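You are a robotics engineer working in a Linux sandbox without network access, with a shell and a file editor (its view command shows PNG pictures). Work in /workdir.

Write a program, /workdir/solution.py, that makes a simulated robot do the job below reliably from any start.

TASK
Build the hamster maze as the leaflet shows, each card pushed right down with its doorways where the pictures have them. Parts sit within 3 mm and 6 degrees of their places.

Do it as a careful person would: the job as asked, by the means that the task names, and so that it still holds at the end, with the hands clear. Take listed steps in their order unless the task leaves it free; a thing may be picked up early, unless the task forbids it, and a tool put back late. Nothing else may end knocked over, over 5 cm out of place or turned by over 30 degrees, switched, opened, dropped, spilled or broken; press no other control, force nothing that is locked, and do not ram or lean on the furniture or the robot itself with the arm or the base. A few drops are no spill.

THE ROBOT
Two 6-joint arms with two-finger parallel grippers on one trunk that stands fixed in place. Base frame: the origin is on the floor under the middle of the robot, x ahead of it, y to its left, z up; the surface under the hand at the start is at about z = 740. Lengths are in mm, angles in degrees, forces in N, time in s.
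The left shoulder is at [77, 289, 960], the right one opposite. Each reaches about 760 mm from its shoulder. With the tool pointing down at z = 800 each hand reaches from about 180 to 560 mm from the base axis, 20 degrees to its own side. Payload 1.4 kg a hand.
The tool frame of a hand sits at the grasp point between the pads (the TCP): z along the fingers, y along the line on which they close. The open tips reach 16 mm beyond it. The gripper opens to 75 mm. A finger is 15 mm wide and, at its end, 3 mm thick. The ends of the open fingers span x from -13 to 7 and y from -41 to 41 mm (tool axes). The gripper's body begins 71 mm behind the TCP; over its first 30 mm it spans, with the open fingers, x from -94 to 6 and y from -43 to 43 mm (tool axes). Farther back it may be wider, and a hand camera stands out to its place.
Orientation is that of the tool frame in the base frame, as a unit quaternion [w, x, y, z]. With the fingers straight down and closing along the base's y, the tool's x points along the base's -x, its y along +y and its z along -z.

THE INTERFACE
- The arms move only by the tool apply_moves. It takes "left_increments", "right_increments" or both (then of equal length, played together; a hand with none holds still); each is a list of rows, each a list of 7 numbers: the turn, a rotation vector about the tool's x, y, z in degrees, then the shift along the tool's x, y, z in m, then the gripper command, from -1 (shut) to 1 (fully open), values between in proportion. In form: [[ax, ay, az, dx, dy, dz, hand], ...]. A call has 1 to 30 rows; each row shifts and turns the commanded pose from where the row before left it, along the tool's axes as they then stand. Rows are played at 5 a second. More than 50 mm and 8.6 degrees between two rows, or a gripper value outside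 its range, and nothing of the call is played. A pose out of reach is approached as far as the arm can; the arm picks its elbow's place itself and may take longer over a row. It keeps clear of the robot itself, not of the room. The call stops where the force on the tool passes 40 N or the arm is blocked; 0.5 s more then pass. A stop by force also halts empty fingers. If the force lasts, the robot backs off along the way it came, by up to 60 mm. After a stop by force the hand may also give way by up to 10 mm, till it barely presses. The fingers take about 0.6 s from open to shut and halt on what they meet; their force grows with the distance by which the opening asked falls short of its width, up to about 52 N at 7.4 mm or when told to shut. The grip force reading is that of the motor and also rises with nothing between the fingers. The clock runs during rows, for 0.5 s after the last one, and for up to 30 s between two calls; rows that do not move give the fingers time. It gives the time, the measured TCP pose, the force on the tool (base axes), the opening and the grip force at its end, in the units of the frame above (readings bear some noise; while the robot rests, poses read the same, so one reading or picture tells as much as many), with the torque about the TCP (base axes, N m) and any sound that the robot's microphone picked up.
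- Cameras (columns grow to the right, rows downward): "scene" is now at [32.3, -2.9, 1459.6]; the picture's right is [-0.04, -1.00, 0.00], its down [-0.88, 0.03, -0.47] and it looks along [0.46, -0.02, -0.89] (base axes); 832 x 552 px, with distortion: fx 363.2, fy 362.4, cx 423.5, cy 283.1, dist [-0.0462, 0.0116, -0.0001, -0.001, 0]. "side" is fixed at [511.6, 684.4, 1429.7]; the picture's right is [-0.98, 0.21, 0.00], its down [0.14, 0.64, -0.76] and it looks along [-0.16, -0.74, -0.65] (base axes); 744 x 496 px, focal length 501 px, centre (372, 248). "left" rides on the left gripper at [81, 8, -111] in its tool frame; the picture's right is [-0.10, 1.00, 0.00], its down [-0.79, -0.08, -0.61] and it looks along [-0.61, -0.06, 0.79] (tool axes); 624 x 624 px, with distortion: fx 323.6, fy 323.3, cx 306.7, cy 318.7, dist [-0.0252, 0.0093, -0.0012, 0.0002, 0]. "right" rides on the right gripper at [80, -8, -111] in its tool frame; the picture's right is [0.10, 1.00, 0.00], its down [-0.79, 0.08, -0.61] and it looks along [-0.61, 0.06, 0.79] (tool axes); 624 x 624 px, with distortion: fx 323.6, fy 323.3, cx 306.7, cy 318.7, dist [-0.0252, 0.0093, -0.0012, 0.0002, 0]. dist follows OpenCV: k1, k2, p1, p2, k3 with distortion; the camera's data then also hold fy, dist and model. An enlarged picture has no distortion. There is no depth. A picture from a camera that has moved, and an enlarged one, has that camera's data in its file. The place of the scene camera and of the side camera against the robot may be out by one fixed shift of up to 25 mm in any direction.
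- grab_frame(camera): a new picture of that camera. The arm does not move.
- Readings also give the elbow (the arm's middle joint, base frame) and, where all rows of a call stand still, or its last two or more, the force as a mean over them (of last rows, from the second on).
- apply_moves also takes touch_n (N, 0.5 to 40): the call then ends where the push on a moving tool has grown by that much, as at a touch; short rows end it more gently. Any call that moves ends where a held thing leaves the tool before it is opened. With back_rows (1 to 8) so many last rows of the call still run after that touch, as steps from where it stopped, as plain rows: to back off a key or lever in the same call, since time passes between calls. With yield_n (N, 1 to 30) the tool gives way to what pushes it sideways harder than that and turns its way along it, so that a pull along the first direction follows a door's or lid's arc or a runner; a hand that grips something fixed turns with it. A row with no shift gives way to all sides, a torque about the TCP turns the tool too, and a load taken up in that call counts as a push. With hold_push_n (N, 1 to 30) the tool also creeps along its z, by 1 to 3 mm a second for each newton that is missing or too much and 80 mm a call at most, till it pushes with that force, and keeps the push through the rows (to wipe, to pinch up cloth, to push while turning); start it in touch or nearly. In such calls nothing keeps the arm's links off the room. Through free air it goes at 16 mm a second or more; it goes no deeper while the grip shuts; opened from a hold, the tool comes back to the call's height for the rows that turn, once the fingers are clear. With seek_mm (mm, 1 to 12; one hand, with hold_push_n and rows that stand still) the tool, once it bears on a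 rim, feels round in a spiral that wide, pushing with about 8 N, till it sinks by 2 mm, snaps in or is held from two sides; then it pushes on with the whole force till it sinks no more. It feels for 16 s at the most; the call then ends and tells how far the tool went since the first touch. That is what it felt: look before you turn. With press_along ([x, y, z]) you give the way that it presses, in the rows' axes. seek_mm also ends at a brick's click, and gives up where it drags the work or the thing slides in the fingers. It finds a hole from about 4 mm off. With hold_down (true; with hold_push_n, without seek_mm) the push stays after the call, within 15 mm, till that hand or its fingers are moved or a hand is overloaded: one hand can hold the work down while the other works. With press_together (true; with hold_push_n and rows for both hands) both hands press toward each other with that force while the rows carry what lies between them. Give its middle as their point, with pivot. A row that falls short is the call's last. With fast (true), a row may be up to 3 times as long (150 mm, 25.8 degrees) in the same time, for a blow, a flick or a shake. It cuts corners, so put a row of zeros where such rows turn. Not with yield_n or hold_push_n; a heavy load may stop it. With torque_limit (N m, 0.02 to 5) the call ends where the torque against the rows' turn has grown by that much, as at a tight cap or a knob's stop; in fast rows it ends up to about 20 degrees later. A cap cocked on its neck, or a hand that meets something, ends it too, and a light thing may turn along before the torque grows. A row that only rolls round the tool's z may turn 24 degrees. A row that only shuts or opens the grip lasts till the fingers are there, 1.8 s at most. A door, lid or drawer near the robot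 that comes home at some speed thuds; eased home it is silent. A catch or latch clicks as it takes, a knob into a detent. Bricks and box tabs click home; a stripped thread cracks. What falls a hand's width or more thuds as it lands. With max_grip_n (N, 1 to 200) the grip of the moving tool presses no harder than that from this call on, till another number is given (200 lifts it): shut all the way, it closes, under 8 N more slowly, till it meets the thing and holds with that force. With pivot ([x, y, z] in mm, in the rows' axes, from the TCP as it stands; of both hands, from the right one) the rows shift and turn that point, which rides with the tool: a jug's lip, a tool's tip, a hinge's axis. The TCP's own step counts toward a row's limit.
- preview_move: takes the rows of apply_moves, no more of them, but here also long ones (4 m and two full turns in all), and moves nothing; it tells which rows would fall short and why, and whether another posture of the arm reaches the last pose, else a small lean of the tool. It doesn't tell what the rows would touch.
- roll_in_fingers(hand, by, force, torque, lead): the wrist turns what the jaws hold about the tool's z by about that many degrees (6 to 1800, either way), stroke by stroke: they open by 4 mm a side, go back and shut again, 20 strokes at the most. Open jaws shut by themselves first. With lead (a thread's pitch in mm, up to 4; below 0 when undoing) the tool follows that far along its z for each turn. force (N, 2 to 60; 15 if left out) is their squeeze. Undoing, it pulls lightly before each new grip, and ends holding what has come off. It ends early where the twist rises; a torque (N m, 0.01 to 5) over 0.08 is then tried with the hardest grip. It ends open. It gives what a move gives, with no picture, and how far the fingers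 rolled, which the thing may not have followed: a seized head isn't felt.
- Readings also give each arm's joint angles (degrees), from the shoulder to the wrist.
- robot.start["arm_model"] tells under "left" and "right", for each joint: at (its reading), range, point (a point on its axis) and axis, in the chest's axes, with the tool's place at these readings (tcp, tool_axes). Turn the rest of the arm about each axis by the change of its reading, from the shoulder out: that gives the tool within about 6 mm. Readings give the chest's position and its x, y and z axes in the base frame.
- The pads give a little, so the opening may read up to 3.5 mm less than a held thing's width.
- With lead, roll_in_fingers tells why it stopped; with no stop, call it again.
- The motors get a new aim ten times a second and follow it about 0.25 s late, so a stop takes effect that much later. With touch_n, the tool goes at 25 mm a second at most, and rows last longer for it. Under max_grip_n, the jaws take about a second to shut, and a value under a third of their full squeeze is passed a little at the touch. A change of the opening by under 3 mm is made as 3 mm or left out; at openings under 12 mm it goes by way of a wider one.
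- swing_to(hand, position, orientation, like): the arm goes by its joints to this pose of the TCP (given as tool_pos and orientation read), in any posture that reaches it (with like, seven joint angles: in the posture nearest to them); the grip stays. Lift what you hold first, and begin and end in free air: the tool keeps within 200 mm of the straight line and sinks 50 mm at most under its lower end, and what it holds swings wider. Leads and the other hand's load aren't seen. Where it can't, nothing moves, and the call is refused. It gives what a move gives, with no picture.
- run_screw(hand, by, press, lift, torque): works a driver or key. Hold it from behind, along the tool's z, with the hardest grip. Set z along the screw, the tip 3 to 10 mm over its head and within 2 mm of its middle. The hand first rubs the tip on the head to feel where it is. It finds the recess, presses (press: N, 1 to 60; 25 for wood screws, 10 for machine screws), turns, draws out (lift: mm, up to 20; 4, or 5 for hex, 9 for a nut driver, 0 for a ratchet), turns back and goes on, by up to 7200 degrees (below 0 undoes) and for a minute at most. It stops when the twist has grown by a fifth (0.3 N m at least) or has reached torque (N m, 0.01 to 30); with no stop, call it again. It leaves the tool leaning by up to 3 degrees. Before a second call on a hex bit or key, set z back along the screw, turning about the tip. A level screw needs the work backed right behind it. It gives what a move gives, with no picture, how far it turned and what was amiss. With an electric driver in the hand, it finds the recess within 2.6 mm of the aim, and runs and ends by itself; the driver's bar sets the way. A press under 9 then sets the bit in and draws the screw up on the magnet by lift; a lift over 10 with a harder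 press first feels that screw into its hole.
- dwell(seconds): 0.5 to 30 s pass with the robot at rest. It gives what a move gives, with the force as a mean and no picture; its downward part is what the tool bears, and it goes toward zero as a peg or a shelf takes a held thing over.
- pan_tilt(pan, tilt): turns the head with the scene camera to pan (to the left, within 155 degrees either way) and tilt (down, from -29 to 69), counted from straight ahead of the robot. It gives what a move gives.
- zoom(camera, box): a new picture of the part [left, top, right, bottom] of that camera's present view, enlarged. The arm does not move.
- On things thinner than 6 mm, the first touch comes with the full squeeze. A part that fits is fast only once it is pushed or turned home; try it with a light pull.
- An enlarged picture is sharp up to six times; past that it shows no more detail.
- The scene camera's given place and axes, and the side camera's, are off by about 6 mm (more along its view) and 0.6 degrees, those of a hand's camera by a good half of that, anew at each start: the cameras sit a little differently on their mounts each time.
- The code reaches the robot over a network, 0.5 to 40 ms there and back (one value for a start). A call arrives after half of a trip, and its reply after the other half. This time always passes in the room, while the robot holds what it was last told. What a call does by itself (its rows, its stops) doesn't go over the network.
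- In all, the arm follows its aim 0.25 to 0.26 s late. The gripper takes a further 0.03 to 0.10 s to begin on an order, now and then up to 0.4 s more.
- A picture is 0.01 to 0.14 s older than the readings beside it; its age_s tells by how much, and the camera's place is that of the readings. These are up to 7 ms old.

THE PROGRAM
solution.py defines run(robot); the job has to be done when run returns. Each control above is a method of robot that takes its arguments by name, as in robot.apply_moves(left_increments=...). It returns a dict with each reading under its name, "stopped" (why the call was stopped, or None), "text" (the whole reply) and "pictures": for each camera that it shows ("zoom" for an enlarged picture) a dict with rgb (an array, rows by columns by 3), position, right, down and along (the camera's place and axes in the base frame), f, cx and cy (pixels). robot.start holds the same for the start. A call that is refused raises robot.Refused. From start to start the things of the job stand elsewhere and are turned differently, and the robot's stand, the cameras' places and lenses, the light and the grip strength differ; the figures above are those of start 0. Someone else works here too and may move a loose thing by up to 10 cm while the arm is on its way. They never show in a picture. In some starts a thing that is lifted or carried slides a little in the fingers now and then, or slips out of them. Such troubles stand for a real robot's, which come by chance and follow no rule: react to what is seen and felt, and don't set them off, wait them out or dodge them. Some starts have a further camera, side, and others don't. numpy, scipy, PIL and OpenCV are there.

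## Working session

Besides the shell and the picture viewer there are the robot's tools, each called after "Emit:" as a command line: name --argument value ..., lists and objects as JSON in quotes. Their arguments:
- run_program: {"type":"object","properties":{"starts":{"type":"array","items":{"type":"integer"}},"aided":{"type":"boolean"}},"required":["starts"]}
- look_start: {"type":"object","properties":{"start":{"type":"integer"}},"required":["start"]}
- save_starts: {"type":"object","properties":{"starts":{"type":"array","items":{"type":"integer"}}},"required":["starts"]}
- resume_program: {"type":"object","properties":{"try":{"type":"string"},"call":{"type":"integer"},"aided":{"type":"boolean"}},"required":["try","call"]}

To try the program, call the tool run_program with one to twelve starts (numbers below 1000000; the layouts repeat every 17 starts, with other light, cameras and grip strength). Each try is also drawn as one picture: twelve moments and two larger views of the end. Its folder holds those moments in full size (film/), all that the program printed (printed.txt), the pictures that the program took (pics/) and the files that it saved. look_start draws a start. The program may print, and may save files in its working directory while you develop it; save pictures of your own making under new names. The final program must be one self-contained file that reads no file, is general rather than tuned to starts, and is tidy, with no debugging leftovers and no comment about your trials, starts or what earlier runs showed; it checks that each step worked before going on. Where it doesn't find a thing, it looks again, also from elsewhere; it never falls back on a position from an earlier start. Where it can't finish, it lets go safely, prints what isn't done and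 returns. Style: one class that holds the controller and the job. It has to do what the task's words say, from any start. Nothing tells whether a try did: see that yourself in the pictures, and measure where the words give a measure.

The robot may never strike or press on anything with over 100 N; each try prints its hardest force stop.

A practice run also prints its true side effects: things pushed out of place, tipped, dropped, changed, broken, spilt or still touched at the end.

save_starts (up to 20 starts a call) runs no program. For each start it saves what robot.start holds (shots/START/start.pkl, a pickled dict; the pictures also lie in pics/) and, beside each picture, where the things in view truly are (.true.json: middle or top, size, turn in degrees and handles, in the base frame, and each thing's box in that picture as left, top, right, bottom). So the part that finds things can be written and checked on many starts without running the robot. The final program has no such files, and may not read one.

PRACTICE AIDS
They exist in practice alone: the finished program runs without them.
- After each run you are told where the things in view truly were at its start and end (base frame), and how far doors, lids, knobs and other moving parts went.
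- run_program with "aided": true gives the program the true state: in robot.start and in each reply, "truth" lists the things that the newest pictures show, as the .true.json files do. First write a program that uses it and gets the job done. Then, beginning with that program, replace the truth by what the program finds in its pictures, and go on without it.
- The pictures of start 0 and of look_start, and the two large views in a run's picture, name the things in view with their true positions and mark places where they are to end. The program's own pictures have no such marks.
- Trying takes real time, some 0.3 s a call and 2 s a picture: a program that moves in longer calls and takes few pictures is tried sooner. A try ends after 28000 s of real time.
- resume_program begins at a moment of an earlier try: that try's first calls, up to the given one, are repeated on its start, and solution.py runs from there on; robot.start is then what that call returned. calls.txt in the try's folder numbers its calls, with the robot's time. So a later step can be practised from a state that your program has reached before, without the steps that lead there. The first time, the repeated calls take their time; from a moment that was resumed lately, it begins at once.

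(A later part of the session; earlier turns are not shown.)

```bash
cd /workdir && sed -n 1,420p solution.py
```

```text
"""Builds the hamster maze of the leaflet with a two-armed robot.

Lengths are in mm and angles in degrees; a pose is a 4 x 4 matrix. The kit's frame lies on the
board under the middle of the maze, x away from the robot, y to its left, z up. The joint readings
miss the true hand by some degrees, so every fine move is aimed by fitting the kit's edges in
the hand's own picture.
"""
import contextlib
import itertools
from types import SimpleNamespace as Bag

import cv2
import numpy as np
from scipy.spatial.transform import Rotation

# ---------------------------------------------------------------- poses


def turn(vector):
    """Rotation matrix of a rotation vector in degrees."""
    return cv2.Rodrigues(np.radians(np.asarray(vector, float)))[0]


def turn_vector(matrix):
    return np.degrees(Rotation.from_matrix(matrix[:3, :3]).as_rotvec())


def pose(position=(0, 0, 0), rotation=None):
    result = np.eye(4)
    result[:3, 3] = position
    if rotation is not None:
        result[:3, :3] = rotation
    return result


def shift(x=0.0, y=0.0, z=0.0):
    return pose((x, y, z))


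def spin(axis, angle):
    """Pose turned about the x, y or z axis (0, 1, 2); an array of angles gives as many poses."""
    c, s = np.cos(np.radians(angle)), np.sin(np.radians(angle))
    i, j = (axis + 1) % 3, (axis + 2) % 3
    result = np.zeros(np.shape(angle) + (4, 4)) + np.eye(4)
    result[..., i, i], result[..., i, j], result[..., j, i], result[..., j, j] = c, -s, s, c
    return result


def inv(frame):
    return pose(-frame[:3, 3] @ frame[:3, :3], frame[:3, :3].T)


def apply(frame, points):
    return np.asarray(points, float) @ frame[:3, :3].T + frame[:3, 3]


def nudge(step):
    """Pose of a six-vector: shift, then rotation vector."""
    return pose(step[:3], turn(step[3:]))


def gap(frame, other):
    """Six-vector that leads from one pose to the other, in the axes of the first."""
    between = inv(frame) @ other
    return np.r_[between[:3, 3], turn_vector(between)]


def blend(frame, other, share):
    return frame @ nudge(gap(frame, other) * share)


def size(vector):
    return float(np.linalg.norm(vector))


def unit(vector):
    return np.asarray(vector, float) / np.maximum(np.linalg.norm(vector, axis=-1, keepdims=True), 1e-9)


def heading(frame):
    return np.degrees(np.arctan2(frame[1, 0], frame[0, 0]))


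# ---------------------------------------------------------------- the arms

SIDES = {"left": 1, "right": -1}
DOWN = spin(1, 180)
JOINT_LOW = np.array([-148.0, -88, 2, -88, 2, -118])
JOINT_HIGH = np.array([173.0, 118, 175, 88, 178, 118])
UPPER_ARM, FOREARM, FOREARM_RISE, WRIST_DROP = 264.0, 245.0, 60.0, 74.0
WRIST = np.array([-44.0, 0, -166.3])


def links(hand, joints):
    """Poses of the six links, each with its origin on its joint, and of the tool."""
    side, joints = SIDES[hand], np.moveaxis(joints, -1, 0)
    frames = [shift(60, 300 * side, 960) @ spin(2, -side * joints[0])]
    frames.append(frames[-1] @ shift(20) @ spin(1, joints[1]))
    frames.append(frames[-1] @ shift(z=UPPER_ARM) @ spin(1, joints[2] - 90))
    frames.append(frames[-1] @ shift(FOREARM, 0, FOREARM_RISE) @ spin(1, joints[3] - 90))
    frames.append(frames[-1] @ shift(z=-WRIST_DROP) @ spin(0, side * (joints[4] - 90)))
    frames.append(frames[-1] @ spin(2, side * joints[5]))
    frames.append(frames[-1] @ pose(WRIST) @ DOWN)
    return frames


def forward(hand, joints):
    return links(hand, joints)[-1]


def inverse(hand, tool):
    """Joint angles for tool poses (any leading shape) and the reach that is left over, in mm."""
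    side = SIDES[hand]
    axes = tool[..., :3, :3] @ DOWN[:3, :3]
    wrist = tool[..., :3, 3] - axes @ WRIST - [60, 300 * side, 960]
    azimuth = np.arctan2(wrist[..., 1], wrist[..., 0])
    c, s = np.cos(azimuth)[..., None], np.sin(azimuth)[..., None]
    outward = c * axes[..., 0, :] + s * axes[..., 1, :]
    across = c * axes[..., 1, :] - s * axes[..., 0, :]
    pitch = np.arctan2(outward[..., 2], axes[..., 2, 2])
    sway = np.arcsin(np.clip(-across[..., 2], -1, 1))
    roll = np.arctan2(across[..., 0], across[..., 1])
    out = np.hypot(wrist[..., 0], wrist[..., 1]) - 20 + WRIST_DROP * np.sin(pitch)
    up = wrist[..., 2] + WRIST_DROP * np.cos(pitch)
    fore, span = np.hypot(FOREARM, FOREARM_RISE), np.hypot(out, up)
    bend = np.arccos(np.clip((span**2 - UPPER_ARM**2 - fore**2) / (2 * UPPER_ARM * fore), -1, 1))
    shoulder = np.arctan2(out, up) - np.arctan2(fore * np.sin(bend), UPPER_ARM + fore * np.cos(bend))
    elbow = bend + np.arctan2(FOREARM_RISE, FOREARM)
    angles = [-side * azimuth, shoulder, elbow, pitch + np.pi - shoulder - elbow,
              np.pi / 2 + side * sway, side * roll]
    return np.degrees(np.stack(angles, -1)), UPPER_ARM + fore - span


def spare_reach(elbow):
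    """Reach that is left at an angle of the elbow, in mm."""
    fore, bend = np.hypot(FOREARM, FOREARM_RISE), np.radians(elbow) - np.arctan2(FOREARM_RISE, FOREARM)
    return np.sign(bend) * (UPPER_ARM + fore - np.sqrt(UPPER_ARM**2 + fore**2 + 2 * UPPER_ARM * fore * np.cos(bend)))


def reading_pose(reply, hand):
    w, *vector = reply[hand + "_orientation"]
    return pose(reply[hand + "_tool_pos"], Rotation.from_quat([*vector, w]).as_matrix())


def slopes_of(function, values):
    """How a pose changes, in its own axes, with each of the values that it is made from."""
    here = function(values)
    return np.transpose([gap(here, function(values + 0.01 * axis)) / 0.01 for axis in np.eye(len(values))])


def reading_joints(reply, hand):
    """The joint angles as they are read, made finer by the reading of the tool's pose."""
    joints, trust = np.delete(reply[hand + "_joint angles"], 2), np.repeat([0.22, 0.4], 3)
    slopes = slopes_of(lambda values: forward(hand, values), joints) * trust[:, None]
    miss = gap(forward(hand, joints), reading_pose(reply, hand)) * trust
    return joints + np.linalg.solve(slopes.T @ slopes + np.eye(6), slopes.T @ miss)

# ---------------------------------------------------------------- shapes
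# A shape has boxes (middles, axes, halves), which hide and block, and edge samples (points, runs,
# radii), which are looked for in pictures. A sample with a radius lies on a cylinder's outline.


def shape(boxes=(), lines=(), spacing=4.0):
    """boxes: (corner, opposite corner[, pose]); lines: (start, end[, radius])."""
    middles, axes, halves, points, runs, radii = [], [], [], [], [], []
    for low, high, *frame in boxes:
        frame = frame[0] if frame else np.eye(4)
        middles.append(apply(frame, np.add(low, high) / 2))
        axes.append(frame[:3, :3])
        halves.append(np.abs(np.subtract(high, low)) / 2)
    for start, end, *radius in lines:
        run = np.subtract(end, start)
        count = max(1, round(size(run) / spacing))
        points.extend(start + np.outer((np.arange(count) + 0.5) / count, run))
        runs.extend([unit(run)] * count)
        radii.extend((radius or [0]) * count)
    return Bag(middles=np.reshape(middles, (-1, 3)), axes=np.reshape(axes, (-1, 3, 3)),
               halves=np.reshape(halves, (-1, 3)), points=np.reshape(points, (-1, 3)),
               runs=np.reshape(runs, (-1, 3)), radii=np.array(radii, float))


def moved(frame, body):
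    return Bag(middles=apply(frame, body.middles), axes=frame[:3, :3] @ body.axes, halves=body.halves,
               points=apply(frame, body.points), runs=body.runs @ frame[:3, :3].T, radii=body.radii)


def joined(bodies):
    bodies = [shape(), *bodies]
    return Bag(**{key: np.concatenate([vars(body)[key] for body in bodies]) for key in vars(bodies[0])})


def solid(body):
    """A shape without its edges."""
    return Bag(**{**vars(shape()), "middles": body.middles, "axes": body.axes, "halves": body.halves})


def chain(corners):
    return list(zip(corners, corners[1:]))


def rectangle(x0, x1, y0, y1, z):
    return chain([(x0, y0, z), (x1, y0, z), (x1, y1, z), (x0, y1, z), (x0, y0, z)])


def circle(x, y, radius, z, count=24):
    angles = np.linspace(0, 2 * np.pi, count + 1)
    return chain([(x + radius * np.cos(a), y + radius * np.sin(a), z) for a in angles])


def block_lines(low, high):
    (x0, y0, z0), (x1, y1, z1) = low, high
    uprights = [((x, y, z0), (x, y, z1)) for x in (x0, x1) for y in (y0, y1)]
    return rectangle(x0, x1, y0, y1, z0) + rectangle(x0, x1, y0, y1, z1) + uprights


def blocks(boxes):
    return shape(boxes, [line for box in boxes for line in block_lines(*box)])


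def post(x, y, radius, z0, z1):
    """An upright cylinder: boxes within it, and its outline."""
    a, b = radius * np.cos(np.radians(15)), radius * np.sin(np.radians(15))
    boxes = [((-a, -b, z0), (a, b, z1), shift(x, y) @ spin(2, angle)) for angle in range(0, 180, 30)]
    return shape(boxes, [((x, y, z0), (x, y, z1), side * radius) for side in (1, -1)], 3)


FLOOR, WALL_TOP, RACK_TOP, HOLDER_TOP, TABLE = 6.0, 62.0, 10.5, 20.2, -17.0
RACK_TILTS = (0, -4.5, 4.5)
SOCKET = (104.5, -31.0)
RING = (62.0, -93.0)


def maze_shape():
    boxes = [((-114, -127, 0), (114, 127, FLOOR))]
    boxes += [((16.7, -4.8, FLOOR), (18.5, 4.8, 9.55), shift(*RING) @ spin(2, angle)) for angle in range(0, 360, 30)]
    lines = rectangle(-95.6, 95.6, -126.6, 126.6, WALL_TOP) + rectangle(-91.5, 91.5, -122.4, 122.4, WALL_TOP)
    lines += rectangle(-91, 91, -122, 122, FLOOR) + block_lines(*boxes[0])
    lines += circle(*RING, 19.15, 9.55) + circle(*RING, 16.65, 9.55)
    lines += circle(*SOCKET, 8.2, 33.5, 12) + circle(*SOCKET, 5.6, 33.5, 12)
    rails = []
    for s in (1, -1):
        boxes += [((s * 91, -127, FLOOR), (s * 96, 127, WALL_TOP)), ((-96, s * 122, FLOOR), (96, s * 127, WALL_TOP))]
        lines += rectangle(-10, 10, s * 67, s * 119, 9.55) + rectangle(-6.7, 6.7, s * 70.3, s * 115.7, 9.55)
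        for t in (1, -1):
            ribs = [((s * 91, y + t * 2.35, FLOOR), (s * 85, y + t * 6.45, 55)) for y in (-62, 0, 62)]
            ribs += [((x + t * 2.35, s * 122, FLOOR), (x + t * 6.45, s * 116, 55)) for x in (-31, 31)]
            lines += [line for rib in ribs for line in block_lines(*rib)[8:]]
            for y in (-62, 0, 62):
                lines += rectangle(s * 91, s * 85, y + t * 4.1, y + t * 6.45, 60)
            for x in (-31, 31):
                lines += rectangle(x + t * 4.1, x + t * 6.45, s * 122, s * 116, 60)
            boxes += [(low, (*high[:2], 60)) for low, high in ribs]
            boxes += [((t * 6.7, s * 67, FLOOR), (t * 10, s * 119, 9.55)),
                      ((-10, s * 93 + t * 22.7, FLOOR), (10, s * 93 + t * 26, 9.55)),
                      ((s * 96, t * 25 - s * 93, FLOOR), (s * 101, t * 30 - s * 93, 54))]
            rails.append(((s * 101, t * 19.5 - s * 93, FLOOR), (s * 105, t * 30 - s * 93, 54)))
    return joined([shape(boxes, lines), blocks(rails), post(*SOCKET, 8.2, FLOOR, 33.5)])


def board_shape():
    boxes = []
    for s in (1, -1):
        boxes += [((s * 114.7, -24, 0), (s * 126.5, 24, 9.6)), ((-24, s * 127.7, 0), (24, s * 139.4, 9.6))]
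        boxes += [((-100, y + s * 2.4, 0), (130, y + s * 7.4, 10.5)) for y in (190, 252)]
        boxes += [((-50, y + s * 2.4, 0), (120, y + s * 7.4, 10.5)) for y in (-180, -232, -284)]
        boxes += [((x + s * 2.4, -365, 0), (x + s * 7.4, -325, 10.5)) for x in (0, 75)]
    lines = rectangle(-150, 150, -390, 390, 0) + rectangle(-150, 150, -390, 390, TABLE)
    lines += rectangle(-145, -127, 250, 370, 0) + circle(100, 345, 10.4, HOLDER_TOP, 12)
    return joined([shape([((-150, -390, TABLE), (150, 390, 0))], lines), blocks(boxes), post(100, 345, 10.4, 0, HOLDER_TOP)])


def card_shape(half, height, doors=(), top_slits=(), low_slits=()):
    """A card with its origin in the middle of its lower edge, x along it and z up."""
    lower = [[(x - 18, 0)] + [(x - 18 * np.cos(a), 18 + 18 * np.sin(a)) for a in np.linspace(0, np.pi, 13)]
             + [(x + 18, 0)] for x in doors]
    lower += [[(x - 2.5, 0), (x - 2.5, 28.3), (x + 2.5, 28.3), (x + 2.5, 0)] for x in low_slits]
    upper = [[(x + 4, height), (x + 2.5, height - 4), (x + 2.5, 27.5), (x - 2.5, 27.5), (x - 2.5, height - 4),
              (x - 4, height)] for x in sorted(top_slits, reverse=True)]
    corners = [(-half, 0), *sum(sorted(lower), []), (half, 0), (half, height), *sum(upper, []),
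               (-half, height), (-half, 0)]
    lines = [line for y in (-2, 2) for line in chain([(x, y, z) for x, z in corners])]
    lines += [((x, -2, z), (x, 2, z)) for x in (-half, half) for z in (0, height)]
    return shape([((-half, -2, 0), (half, 2, height))], lines)


def hurdle_shape():
    half = [(5, 0), (6, 1.45), (6, 15.5), (4.1, 18)]
    profile = half + [(-y, z) for y, z in half[::-1]] + half[:1]
    lines = [line for x in (-22, 22) for line in chain([(x, y, z) for y, z in profile])]
    lines += [((-22, y, z), (22, y, z)) for y, z in profile[1:]]
    lines += [((x, y, 1.5), (x, y, 15.5)) for y in (-6.05, 6.05) for x in np.arange(-17.5, 18, 7)]
    boxes = [((-22, -y, low), (22, y, high)) for y, low, high in ((6, 1.45, 15.5), (5, 0, 16.8), (4.1, 0, 18))]
    return shape(boxes, lines, 2.5)


def cup_shape():
    lines = [line for radius, z in ((15.6, 22), (12.5, 21.7), (12, 3), (14.1, -0.1)) for line in circle(0, 0, radius, z, 36)]
    wall = []
    for radius, low, high in ((14.95, 0.8, 8), (15.3, 8, 14.5), (15.6, 14.5, 22)):
        wall += [((12.8, -0.259 * radius, low), (0.966 * radius, 0.259 * radius, high), spin(2, a)) for a in range(0, 360, 30)]
        lines += [((0, 0, low), (0, 0, high), side * radius) for side in (1, -1)]
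    return joined([shape(wall, lines, 3), solid(post(0, 0, 14.1, 0, 2.5))])


def flag_shape():
    pennant = shape([((4, -0.5, 93), (20, 0.5, 105)), ((20, -0.5, 98), (36, 0.5, 100))],
                    chain([(4, 0, 112), (40, 0, 99), (4, 0, 86)]), 1.5)
    return joined([post(0, 0, 4, 0, 115), pennant, shape(lines=circle(0, 0, 4, 0.3, 8) + circle(0, 0, 4, 115, 8))])


def leaflet_shape():
    """The leaflet on its easel as a stair of boxes, with its origin in the middle of its foot."""
    stair = [((152 * share + 1, -210, 0), (195, 210, 265 * (share + 0.05))) for share in np.arange(0, 1, 0.05)]
    outline = chain([(0, -210, 1), (0, 210, 1), (152, 210, 265), (152, -210, 265), (0, -210, 1)])
    return shape(stair + [((-10, -212, 0), (2, 212, 8))], outline, 8)


# A finger's outline from its tip upward: z, x of its back, thickness. Its front lies at x = 7.
FINGER = np.array([(16, -5, 2.5), (8, -12, 4), (0, -19, 5.5), (-10, -29, 8.5), (-20, -39, 12), (-28, -48, 15.5),
                   (-35, -57, 19), (-45, -77, 24), (-51, -94, 27), (-68, -94, 27)])
PALM = [((-94, -45, -87), (7, 45, -62)), ((-88, -32, -205), (-10, 32, -87))]
PLATFORM = ((-100, -425, 700), (162, 425, 872))
CAMERA_MOUNT = [((-14, -10, -128), (72, 10, -118)), ((70, -22, -138), (102, 22, -104))]


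def hand_shape(width):
    boxes = [((back, s * width / 2, z0), (7, s * (width / 2 + thick), z1))
             for s in (1, -1) for (z0, _, _), (z1, back, thick) in zip(FINGER, FINGER[1:])]
    return shape(boxes + PALM)


def finger_outline(width):
    """The edges of the fingers that the hand's camera sees against the background."""
    front = [(5.9, 1.7, 15), (5.9, 3.35, 8), (6, 4.65, 0), (7.3, 5, -8), (7.55, 6.3, -16), (7.8, 10.3, -26),
             (7.8, 14.4, -36), (7.8, 18.6, -46)]
    back = [(-4, 0, 15), (-10.3, 0, 8), (-17.7, 0, 0), (-27.9, 0.65, -12), (-38.6, 1.35, -24), (-48, 1.75, -36)]
    tip = [(7, 0.3, 11.1), (7, 0.9, 11.1), (7, 1.5, 11.1)]
    return shape(lines=[line for s in (1, -1) for edge in (front, back, tip)
                        for line in chain([(x, s * (width / 2 + y), z) for x, y, z in edge])], spacing=2)


def finger_points(width):
    """Points along the edges of the fingers, in the tool's frame."""
    lines = []
    for s in (1, -1):
        rings = [[(x, s * (width / 2 + depth), z) for x, depth in ((7, 0), (7, thick), (back, thick), (back, 0), (7, 0))]
                 for z, back, thick in FINGER]
        lines += [line for rail in list(zip(*rings))[:4] for line in chain(rail)]
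        lines += chain(rings[0]) + [(ring[1], ring[2]) for ring in rings[1:-1:2]]
    return shape(lines=lines, spacing=3.8).points


def palm_points():
    """Points on the rest of the hand."""
    lines = [line for box in PALM + CAMERA_MOUNT for line in block_lines(*box)]
    lines += [((-94, y, -62), (7, y, -62)) for y in (-22, 0, 22)] + [((7, 0, -62), (7, 0, -118)), ((0, 0, -118), (102, 0, -104))]
    return np.vstack([shape(lines=lines, spacing=14).points, shape(lines=rectangle(-94, 7, -45, 45, -62), spacing=3.8).points])


def hand_corners(width):
    """The points of a hand that stand out most."""
    fingers = [(x, width / 2 + thick, z) for z, back, thick in FINGER[[0, 5, 8]] for x in (7, back)]
    rest = [(102, 18, -104), (72, 18, -104), (102, 20, -138), (40, 10, -118)]
    rest += [(x, 45, z) for x in (7, -18, -43, -68, -94) for z in (-62, -87)]
    return np.array([(x, s * y, z) for x, y, z in fingers + rest for s in (1, -1)])


def arm_shape(hand, joints):
    frames = links(hand, joints)
    return shape([((-50, -50, -40), (50, 50, 310), frames[1]), ((-40, -45, -10), (290, 45, 105), frames[2]),
                  ((-45, -45, -110), (75, 45, 40), frames[3])] + [(*box, frames[6]) for box in CAMERA_MOUNT])


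def distances(points, body):
    """Distance of each point from the nearest box of a shape."""
    over = np.abs(np.einsum("...ni,nij->...nj", points[..., None, :] - body.middles, body.axes)) - body.halves
    return np.linalg.norm(np.maximum(over, 0), axis=-1).min(-1)


def corners_of(body):
    signs = np.array(list(itertools.product((-1, 1), repeat=3)))
    return body.middles[:, None] + np.einsum("nij,nkj->nki", body.axes, signs * body.halves[:, None])


RELIEF_LOW, RELIEF_SIZE = np.array([-620, -800]), (1100, 1650)


def relief_of(body):
    """Height map of a shape over the table, a cell to the mm; keyed by how far it has been widened."""
    heights = np.full(RELIEF_SIZE, TABLE, np.float32)
    for corners in sorted(corners_of(body), key=lambda box: box[:, 2].max()):
        outline = cv2.convexHull(np.round((corners[:, :2] - RELIEF_LOW)[:, ::-1] * 16).astype(np.int32))
        cv2.fillConvexPoly(heights, outline, max(TABLE, corners[:, 2].max()), shift=4)
    return {0: heights}


def headroom(relief, points, wide):
    """How far points lie above all that stands, with that made so many mm wider (or narrower)."""
    if wide not in relief:
        disc = cv2.getStructuringElement(cv2.MORPH_ELLIPSE, (2 * abs(wide) + 1,) * 2)
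        relief[wide] = (cv2.dilate if wide > 0 else cv2.erode)(relief[0], disc)
    row, column = (np.clip(points[..., k] - RELIEF_LOW[k] + 0.5, 0, RELIEF_SIZE[k] - 1).astype(np.intp) for k in (0, 1))
    return points[..., 2] - relief[wide][row, column]


def carried(frames, points):
    """Points as each of many poses carries them."""
    return points @ np.swapaxes(frames[..., :3, :3], -1, -2) + frames[..., None, :3, 3]


def hidden(eye, points, body, grow=-0.15):
    """Which points a shape hides from the eye."""
    result = np.zeros(len(points), bool)
    if not len(points):
        return result
    rays, ahead = (points - eye).T, unit(points.mean(0) - eye)
    cone = np.arccos(np.clip(unit(rays.T) @ ahead, -1, 1)).max()
    share = (np.linalg.norm(body.halves, axis=1) + 2 * abs(grow)) / np.linalg.norm(body.middles - eye, axis=1)
    near = (share > 1) | (np.arccos(np.clip(unit(body.middles - eye) @ ahead, -1, 1)) < cone + np.arcsin(share.clip(0, 1)))
    with np.errstate(divide="ignore", invalid="ignore"):
```

```bash
cd /workdir && sed -n 420,830p solution.py
```

```text
    with np.errstate(divide="ignore", invalid="ignore"):
        for middle, axes, half in zip(body.middles[near], body.axes[near], body.halves[near] + grow):
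            origin, slope = ((eye - middle) @ axes)[:, None], 1 / (axes.T @ rays)
            first, second = (-half[:, None] - origin) * slope, (half[:, None] - origin) * slope
            enter, leave = np.minimum(first, second).max(0), np.maximum(first, second).min(0)
            result |= (enter < leave) & (enter < 1) & (leave > 0)
    return result

# ---------------------------------------------------------------- pictures


def make_view(picture):
    """A picture with its lens; camera is the camera's pose, and screen what stands in its way."""
    left, _, right = np.linalg.svd(np.transpose([picture["right"], picture["down"], picture["along"]]))
    rgb = np.asarray(picture["rgb"], np.float32)
    camera = pose(picture["position"], left @ right)
    return Bag(rgb=rgb, smooth=cv2.GaussianBlur(rgb, (0, 0), 0.7), camera=camera, given=camera,
               focal=np.array([picture["f"], picture.get("fy", picture["f"])]), screen=shape(), maps={},
               centre=np.array([picture["cx"], picture["cy"]]) - 0.5, lens=np.array(picture.get("dist", [0] * 5), float))


def pixels(view, local):
    """Pixels of points given in the camera's axes."""
    depth = np.maximum(local[..., 2], 1e-3)
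    x, y = np.clip(local[..., 0] / depth, -2, 2), np.clip(local[..., 1] / depth, -2, 2)
    k1, k2, p1, p2, k3 = view.lens
    r = x * x + y * y
    gain = 1 + r * (k1 + r * (k2 + r * k3))
    bent = [x * gain + 2 * p1 * x * y + p2 * (r + 2 * x * x), y * gain + p1 * (r + 2 * y * y) + 2 * p2 * x * y]
    return np.stack(bent, -1) * view.focal + view.centre


def project(view, points):
    return pixels(view, apply(inv(view.camera), points))


def rays(view, spots):
    matrix = np.array([[view.focal[0], 0, view.centre[0]], [0, view.focal[1], view.centre[1]], [0, 0, 1]])
    flat = cv2.undistortPoints(np.reshape(spots, (-1, 1, 2)).astype(float), matrix, view.lens)[:, 0]
    return unit(np.c_[flat, np.ones(len(flat))] @ view.camera[:3, :3].T)


def on_level(view, spots, z):
    """Where the rays through pixels meet a level plane."""
    eye, along = view.camera[:3, 3], rays(view, spots)
    return eye + along * ((z - eye[2]) / np.minimum(along[:, 2], -1e-3))[:, None]


def within(view, spots, margin=4):
    return ((spots > margin) & (spots < np.array(view.rgb.shape[1::-1]) - 1 - margin)).all(-1)


def sample(image, spots):
    """Values of an image between its pixels."""
    flat = spots.reshape(-1, 2).astype(np.float32)
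    padded = np.resize(flat, (len(flat) // 1024 + 1, 1024, 2))
    values = cv2.remap(image, padded, None, cv2.INTER_LINEAR, borderMode=cv2.BORDER_REPLICATE)
    return values.reshape(-1, *image.shape[2:])[:len(flat)].reshape(spots.shape[:-1] + image.shape[2:])


def in_sight(view, body, frame, limit=1500):
    """Edge samples of a shape at a pose that the view shows: points and runs in the shape's frame."""
    eye = apply(inv(frame), view.camera[:3, 3])
    sight = unit(body.points - eye)
    across = np.cross(body.runs, sight)
    points = body.points + unit(across) * body.radii[:, None]
    chosen = np.nonzero(within(view, project(view, apply(frame, points))) & (np.linalg.norm(across, axis=1) > 0.2))[0]
    chosen = chosen[~hidden(view.camera[:3, 3], apply(frame, points[chosen]), view.screen, 0)]
    chosen = chosen[~hidden(eye, points[chosen], body)]
    if len(chosen) > limit:
        chosen = chosen[np.linspace(0, len(chosen) - 1, limit).astype(int)]
    return points[chosen], body.runs[chosen]


def traces(view, frame, points, runs):
    """Pixels of edge samples, and the normals of their edges in the picture."""
    spots = project(view, apply(frame, points))
    along = unit(project(view, apply(frame, points + runs * 0.5)) - spots)
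    return spots, along[:, ::-1] * [1, -1]


def find_steps(view, spots, normals, reach):
    """Offsets along the normals to the likeliest step in colour, and how clear each is (0 to 1)."""
    offsets = np.arange(-np.ceil(reach) - 2, np.ceil(reach) + 2.1, 0.5 if reach < 5 else 1)
    step = offsets[1] - offsets[0]
    grid = (spots[:, None, None] + normals[:, None, None] * offsets[:, None, None]
            + (normals[:, ::-1] * [1, -1])[:, None, None] * np.arange(-2, 3)[:, None])
    profile = sample(view.smooth, grid).mean(2)
    span = round(1 / step)
    change = profile[:, 2 * span:] - profile[:, :-2 * span]
    level = (profile[:, 2 * span:] + profile[:, :-2 * span]).mean(2) / 2
    strength = np.linalg.norm(change, axis=2) / np.sqrt(level + 15)
    offsets = offsets[span + 1:-span - 1]
    before, here, after = strength[:, :-2], strength[:, 1:-1], strength[:, 2:]
    peaks = (here > before) & (here >= after) & (np.abs(offsets) <= reach)
    clear = peaks * np.clip((here - 0.5) / 2.5, 0, 1)
    best = np.argmax(clear * here**0.3 * np.exp(-(offsets / reach)**2), 1)
    rows = np.arange(len(spots))
    before, here, after = before[rows, best], here[rows, best], after[rows, best]
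    fine = np.clip((before - after) / (2 * (before + after - 2 * here) - 1e-9), -0.5, 0.5)
    return offsets[best] + fine * step, clear[rows, best]


def fit_edges(views, body, start, spread, reaches, pivot=(0, 0, 0), limit=1500):
    """Fit a shape's pose to the edges in pictures.

    spread is the doubt about the starting pose (three shifts, three turns about the pivot, in the shape's
    axes), and reaches are the search widths in pixels, round by round. Gives the pose, the share and
    number of edge samples that were found in place, whether too few were in sight, and the doubt that is left.
    """
    anchor, step = start @ pose(pivot), np.zeros(6)
    prior = np.diag(1 / np.square(spread))
    frame, seen, last = start, [], np.full(6, np.inf)
    for reach in reaches:
        if np.abs(step - last).max() > 1:
            seen, last = [in_sight(view, body, frame, limit) for view in views], step.copy()
        slopes, misses, weights = [np.zeros((0, 6))], [np.zeros(0)], [np.zeros(0)]
        trials = [anchor @ nudge(step + 0.01 * axis) @ inv(pose(pivot)) for axis in np.eye(6)]
        for view, (points, runs) in zip(views, seen):
            if len(points):
                spots, normals = traces(view, frame, points, runs)
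                offsets, clear = find_steps(view, spots, normals, reach)
                moves = np.array([project(view, apply(trial, points)) - spots for trial in trials])
                slopes.append(np.einsum("knj,nj->nk", moves, normals) / 0.01)
                misses.append(offsets)
                weights.append(clear)
        slopes, misses, weights = np.vstack(slopes), np.concatenate(misses), np.concatenate(weights)
        change, scale = np.zeros(6), max(0.5, reach / 4)
        for width in (3 * scale, 2 * scale, scale, scale):
            trust = weights / (1 + ((misses - slopes @ change) / width)**2)**2 / (2 * scale)**2
            normal = slopes.T @ (slopes * trust[:, None]) + prior
            change = np.linalg.solve(normal, slopes.T @ (trust * misses) - prior @ step)
        step = step + change
        frame = anchor @ nudge(step) @ inv(pose(pivot))
    found = np.minimum(1, 2 * weights) * (np.abs(misses - slopes @ change) < reaches[-1] / 2)
    return Bag(pose=frame, share=found.sum() / max(1, len(found)), count=found.sum(), blind=len(found) < 25, step=step,
               doubt=np.sqrt(np.diag(np.linalg.inv(normal))))


def edge_maps(view, width):
    """For six directions of the normal, how near each pixel lies to such an edge (1 on it)."""
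    if width in view.maps:
        return view.maps[width]
    dx, dy = (cv2.Sobel(view.smooth, cv2.CV_32F, *order) / 4 for order in ((1, 0), (0, 1)))
    xx, xy, yy = (cv2.blur((a * b).sum(2), (5, 5)) for a, b in ((dx, dx), (dx, dy), (dy, dy)))
    direction = np.arctan2(2 * xy, xx - yy) / 2
    strong = np.hypot(2 * xy, xx - yy) / (view.smooth.mean(2) + 15) > 4
    maps = []
    for k in range(6):
        aligned = np.cos(2 * (direction - k * np.pi / 6)) > 0.6
        distance = cv2.distanceTransform((~(strong & aligned)).astype(np.uint8), cv2.DIST_L2, 3)
        maps.append(np.exp(-(np.minimum(distance, 50) / width)**2))
    view.maps[width] = np.array(maps)
    return view.maps[width]


def edge_scores(view, body, start, trials, width):
    """How well a shape's edges meet the picture's at each of many poses near a start (0 to 1)."""
    points, runs = in_sight(view, body, start, 350)
    if len(points) < 10:
        return np.zeros(len(trials))
    normals = traces(view, start, points, runs)[1]
    bins = np.round(np.arctan2(normals[:, 1], normals[:, 0]) / (np.pi / 6)).astype(int) % 6
    spots = pixels(view, carried(inv(view.camera) @ np.asarray(trials), points))
    inside = within(view, spots, 0)
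    column, row = np.moveaxis(np.where(inside[..., None], np.round(spots), 0).astype(int), -1, 0)
    return np.where(inside, edge_maps(view, width)[bins, row, column], 0.3).mean(1)


def board_green(rgb):
    red, green, blue = np.moveaxis(rgb + 4, -1, 0)
    return (green > 1.04 * red) & (green > 0.98 * blue) & (blue > 0.55 * green) & (green < 2 * red) & (green > 25)


def plan_view(view, mask, z, low, high, cell):
    """A mask as it falls on a level plane, between two corners; rows run along x and columns along y."""
    x, y = np.meshgrid(*(np.arange(a, b, cell) for a, b in zip(low, high)), indexing="ij")
    spots = project(view, np.stack([x, y, np.full(x.shape, z)], -1))
    return np.where(within(view, spots), sample(mask.astype(np.float32), spots), 0).astype(np.float32)


def board_poses(view, z):
    """Likely poses of the board in a picture, from its green around the maze."""
    cell, low = 6, (-100, -900)
    green = plan_view(view, board_green(view.smooth), z, low, (1100, 900), cell)
    x, y = np.meshgrid(np.arange(-330, 331, cell), np.arange(-480, 481, cell), indexing="ij")
    found = []
    for angle in range(-24, 25, 2):
        u, v = np.abs(np.moveaxis(apply(spin(2, -angle), np.stack([x, y, 0 * x], -1)), -1, 0)[:2])
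        pattern = np.where((u < 150) & (v < 390), 1, -1.0 * ((u < 190) & (v < 430))) - 2 * ((u < 110) & (v < 120))
        _, score, _, (column, row) = cv2.minMaxLoc(cv2.matchTemplate(green, pattern.astype(np.float32), cv2.TM_CCORR))
        found.append((-score, angle, low[0] + 330 + row * cell, low[1] + 480 + column * cell))
    return [shift(x, y, z) @ spin(2, angle) for _, angle, x, y in sorted(found)[:3]]


def search(view, body, start, trials, spread, width, pivot=(0, 0, 0), enough=0.75, count=4):
    """Fit a shape from the best few trial poses that differ; gives the best fit."""
    fits, tried = [], []
    for trial in np.asarray(trials)[np.argsort(-edge_scores(view, body, start, trials, width))]:
        if all(np.abs(gap(trial, other) / spread).max() > 0.5 for other in tried):
            tried.append(trial)
            fits.append(fit_edges([view], body, trial, spread, [2.5 * width, 1.5 * width, 5, 3, 2, 2], pivot, 800))
            if len(fits) == count or fits[-1].share > enough:
                break
    return max(fits, key=lambda fit: fit.share)


def likely_poses(view, body, anchor, covariance):
    """Poses of a shape that meet a picture best, drawn from a doubt about an anchor and narrowed round by round."""
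    chance, steps = np.random.default_rng(0), np.zeros((1, 6))
    for share, width in ((1, 9), (0.4, 6), (0.15, 4)):
        scatter = chance.normal(size=(len(steps), 1800 // len(steps), 6)) @ np.linalg.cholesky(covariance).T
        steps = (steps[:, None] + share * scatter).reshape(-1, 6)
        trials = np.array([anchor @ nudge(step) @ inv(anchor) for step in steps])
        best = np.argsort(-edge_scores(view, body, np.eye(4), trials, width))[:30]
        steps = steps[best]
    return trials[best]


def fit_kit(view, kit, tool, covariance):
    """The kit's pose in a hand's picture, given the doubt about the hand; a weak fit is tried again from round about."""
    doubt, pivot = np.sqrt(np.diag(covariance)), tool[:3, 3]
    spread = np.repeat([2 + 2 * doubt[:3].max(), 0.6 + 2 * doubt[3:].max()], 3)
    fits = [fit_edges([view], kit, np.eye(4), spread, [10, 6, 4, 3, 2, 2], pivot)]
    for wide in (1.2, 2):
        if max(fit.share for fit in fits) < 0.78:
            trials = likely_poses(view, kit, tool, wide**2 * (covariance + np.diag([9, 9, 9, 0.5, 0.5, 0.5])))
            fits.append(search(view, kit, np.eye(4), trials, np.maximum(spread, [8, 8, 8, 2, 2, 2]), 4, pivot, 0.78))
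    for step in np.vstack([np.eye(3), -np.eye(3)]) * 4:
        best = max(fits, key=lambda fit: fit.share)
        if best.share < 0.78:
            fits.append(fit_edges([view], kit, pose(step) @ best.pose, spread + 2, [6, 5, 4, 3, 2, 2], pivot))
    return max(fits, key=lambda fit: fit.share)


def scale_at(view, point):
    """Pixels to the mm at a point."""
    return view.focal[0] / max(40, apply(inv(view.camera), point)[2])


def reaches_at(scale, widest):
    """Search widths in pixels, round by round, from so many mm down."""
    return np.maximum(2, scale * np.geomspace(widest, 0.6, 6))


def wary(view, start, found, middle):
    """A found pose, less its shift from the start along a flat line of sight, which a picture tells poorly."""
    sight = unit(apply(start, middle) - view.camera[:3, 3])
    flat = unit(sight * [1, 1, 0])
    along = flat @ (apply(found, middle) - apply(start, middle))
    return pose(-flat * along * np.interp(-sight[2], [0.25, 0.6], [1, 0])) @ found


def fit_racked(view, part):
    """Fit a card or the flag in its rack, where it may lean to either side."""
    fits = [fit_edges([view], part.shape, part.pose @ spin(0, tilt), [1, 0.5, 0.2, 2, 0.1, 0.3], (6, 4, 3, 2, 2), part.middle)
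            for tilt in RACK_TILTS]
    return max(fits, key=lambda fit: fit.share + 0.08 * (fit is fits[0]))


def cup_purple(view):
    red, green, blue = np.moveaxis(view.smooth + 4, -1, 0)
    return ((red > 1.2 * green) & (blue > 1.15 * green) & (blue > 0.62 * red) & (red > 24)).astype(np.float32)


def hurdle_paint(view):
    """The hurdles' orange (2) and their white (1), which is bluer than what lies round it."""
    red, green, blue = np.moveaxis(view.smooth + 4, -1, 0)
    span = min(151, int(30 * scale_at(view, on_level(view, np.array(red.shape[::-1]) / 2, 0)[0])) | 1)
    around = cv2.morphologyEx(blue, cv2.MORPH_OPEN, np.ones((span, span), np.uint8))
    white = (blue > 1.25 * around) & (blue > 0.66 * red) & (red > 0.95 * green) & (blue > 60) & (green > 0.8 * blue)
    return np.maximum(white, 2 * ((red > 1.85 * green) & (green > 1.2 * blue) & (red > 50))).astype(np.float32)


def paint_map(view, part):
    if part.paint not in view.maps:
        view.maps[part.paint] = part.paint(view)
    return view.maps[part.paint]


def sightings(view, part, painted, low, high, count):
    """Points between two corners where the view shows the most of a part's paint that no known thing accounts for."""
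    cell, level, eye = 2, 9, view.camera[:3, 3]
    plan = plan_view(view, paint_map(view, part), level, low, high, cell)
    plan = cv2.morphologyEx(plan, cv2.MORPH_OPEN, np.ones((2, 2), np.uint8))
    cells = np.argwhere(plan > 0)
    points = np.c_[cells * cell + low, np.full(len(cells), level)]
    on_board, on_table = (eye + (points - eye) * (z - eye[2]) / (level - eye[2]) for z in (0, TABLE))
    on_label = (np.abs(on_board[:, :2] - [-136, 310]) < [13, 64]).all(1)
    plan[tuple(cells[on_label].T)] *= np.where(plan[tuple(cells[on_label].T)] > 1.2, 1, 0.15)
    plan[tuple(cells[hidden(eye, points, view.screen, 2) | hidden(eye, on_table, painted, 3)].T)] = 0
    density, found = cv2.GaussianBlur(plan, (0, 0), 9 / cell), []
    while len(found) < count and density.max() > 0.1:
        row, column = np.unravel_index(density.argmax(), density.shape)
        found.append(np.array([low[0] + row * cell, low[1] + column * cell, level]))
        cv2.circle(density, (int(column), int(row)), 26 // cell, 0, -1)
    return found


def paint_cover(view, part, points):
    """Share of some points that show a part's paint."""
    spots = project(view, points)
    return np.where(within(view, spots, 0), np.minimum(1, sample(paint_map(view, part), spots)), 0.3).mean(-1)


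def can_rest(part, frames, relief, give):
    """At which of some poses a part would stay: not sunk into anything, and borne all round its middle."""
    points = carried(frames, part.skin)
    result = headroom(relief, points, -3).min(1) > -give
    touching = headroom(relief, points[result], 3) < give
    around = np.array([spin(2, angle)[:3, 0] for angle in range(0, 360, 45)]).T
    spans = (points[result] - carried(frames[result], part.middle[None])) @ around
    result[result] = np.where(touching[..., None], spans, -9).max(1).min(1) > -1
    return result


def locate(view, part, point, relief):
    """The poses that a loose part seen about a point may have, best first, from all the ways in which it can rest."""
    spot, scale, trials = project(view, point), scale_at(view, point), []
    grid = np.array([shift(x, y) for x in range(-14, 15, 2) for y in range(-14, 15, 2)])
    for rest, level in itertools.product(part.rests, (TABLE, 0, FLOOR)):
        start = pose(on_level(view, spot, level - apply(rest, part.skin)[:, 2].min())[0]) @ rest
        borne = part.skin[apply(rest, part.skin)[:, 2].argmin()] if leaning(part, rest) else part.middle
        below = carried(grid @ start, borne[None])[:, 0] * [1, 1, 0] + [0, 0, level]
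        frames = (grid @ start)[(headroom(relief, below, 3) < 1) & (headroom(relief, below, -3) > -1)]
        frames = frames[can_rest(part, frames, relief, 2)] if len(frames) else frames
        if len(frames):
            scores = edge_scores(view, part.shape, start, frames, round(1 + 1.2 * scale))
            scores += 0.5 * paint_cover(view, part, carried(frames, part.core))
            trials.append((scores.max() - 0.1 * leaning(part, rest), frames[scores.argmax()]))
    trials = distinct(part, [Bag(score=score, pose=frame) for score, frame in trials], 9, 12)
    fits = [refine(view, part, trial.pose, 3) for trial in trials]
    fits += [] if part.pose is None else [refine(view, part, part.pose, 3)]
    flip = pose(part.middle) @ spin(0, 180) @ pose(-part.middle)
    fits += [refine(view, part, fit.pose @ flip, 2) for fit in distinct(part, fits, 6, 2)]
    fits = [polish(view, part, fit) for fit in distinct(part, fits, 6, 5)]
    for fit in fits:
        fit.score -= 0.2 * (not can_rest(part, fit.pose[None], relief, 2.5)[0]) + part.rarely_upturned * (fit.pose[2, 2] < -0.9)
    return distinct(part, fits, 6, 4)


def distinct(part, fits, apart, count):
    """The best few of some fits whose poses are so many mm apart."""
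    kept = []
    for fit in sorted(fits, key=lambda fit: -fit.score):
        if len(kept) < count and all(unlike(part, fit.pose, other.pose) > apart for other in kept):
            kept.append(fit)
    return kept


def leaning(part, frame):
    """Whether a part at a pose lies on none of its faces."""
    return np.abs((frame @ part.twins)[:, 2, :3]).max() < np.cos(np.radians(6))


def laid_flat(view, part, frame):
    """A nearly flat pose made quite flat, and moved along the line of sight onto the nearest level."""
    frame = max(frame @ part.twins, key=lambda twin: np.abs(twin[2, :3]).max())
    middle, up = apply(frame, part.middle), frame[:3, :3] @ np.round(frame[2, :3])
    flat = pose(rotation=turn(np.degrees(np.cross(up, (0, 0, 1)))) @ frame[:3, :3]) @ pose(-part.middle)
    height = -apply(flat, part.skin)[:, 2].min()
    level = min((TABLE, 0, FLOOR), key=lambda level: abs(level + height - middle[2]))
    return pose(on_level(view, project(view, middle), level + height)[0]) @ flat


def unlike(part, frame, other):
    """The most by which a part's points differ between two poses, in mm."""
    return np.linalg.norm(carried(frame @ part.twins, part.skin) - apply(other, part.skin), axis=-1).max(1).min()


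def refine(view, part, start, doubt):
    """Fit a loose part near a pose; one that lies flat stays so. The score also counts its paint."""
    middle = pose(apply(start, part.middle))
    body, scale = moved(inv(middle) @ start, part.shape), scale_at(view, middle[:3, 3])
    free = leaning(part, start)
    spread = np.array([1, 1, 1, 3, 3, 3] if free else [1, 1, 0.1, 0.05, 0.05, 3]) * doubt
    fit = fit_edges([view], body, middle, spread, reaches_at(scale, 1.2 * doubt))
    fit.pose = middle @ nudge(fit.step * (1 if free else [1, 1, 0, 0, 0, 1])) @ inv(middle) @ start
    if free and not leaning(part, fit.pose):
        return refine(view, part, laid_flat(view, part, fit.pose), 1.5)
    core = apply(fit.pose, part.core)
    core = core[~hidden(view.camera[:3, 3], core, view.screen)]
    fit.cover = paint_cover(view, part, core) if len(core) else 0
    fit.score = fit.share * fit.count / (fit.count + 12) + 0.3 * fit.cover - 0.1 * free
    return fit


def polish(view, part, fit):
    """Try a weak fit again from all round, as it may have caught on the wrong edges."""
    starts = [shift(*spin(2, angle)[:2, 0] * 2.5) @ fit.pose for angle in range(0, 360, 60) if fit.share < 0.75]
    return max([fit] + [refine(view, part, start, 1.5) for start in starts], key=lambda fit: fit.score)

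# ---------------------------------------------------------------- what the readings miss
# An arm's errors: its mount (6), joint offsets (6), sag (6), play (6) and a local rest at the tool (6).

FRICTION = np.array([0.45, 1.35, 1.0, 1.3, 1.25, 0.85])
SCATTER = np.array([0.05, 0.3, 0.22, 0.15, 0.15, 0.12])
PLAY = np.array([0.2, 0.05, 0.02, 0.08, 0.17, 0.07])
SAG = np.array([0, 0.05, 0.02, 0.5, 0.3, 0])
BLOCKED = 9.0
STRAIGHTEST, FOLDING = 30.5, np.array([0, -0.49, 1, -0.51, 0, 0])
ROUGHLY = np.array([2.5, 2, 5, 2, 2, 2])
POISED, PARKED = np.array([-8.0, -12, 112, 68, 90, -8]), np.array([0.0, -10, 80, 45, 90, 0])
LOCAL_DOUBT = np.array([0.6, 0.6, 0.6, 0.17, 0.17, 0.17])
ERROR_DOUBT = np.r_[[9] * 3, [1.2] * 3, [2.5] * 6, SAG * 0.6, PLAY * 0.5, LOCAL_DOUBT]


def new_arm(hand):
    return Bag(hand=hand, base=np.eye(4), errors=np.r_[np.zeros(12), SAG, np.zeros(12)],
               covariance=np.diag(ERROR_DOUBT**2), friction=np.array([-FRICTION, FRICTION]), slack=np.zeros(6),
               joints=None, aim=None, width=75.0, grip=1.0, mount=None, seen_at=np.zeros(6), held=None, hold=None,
```

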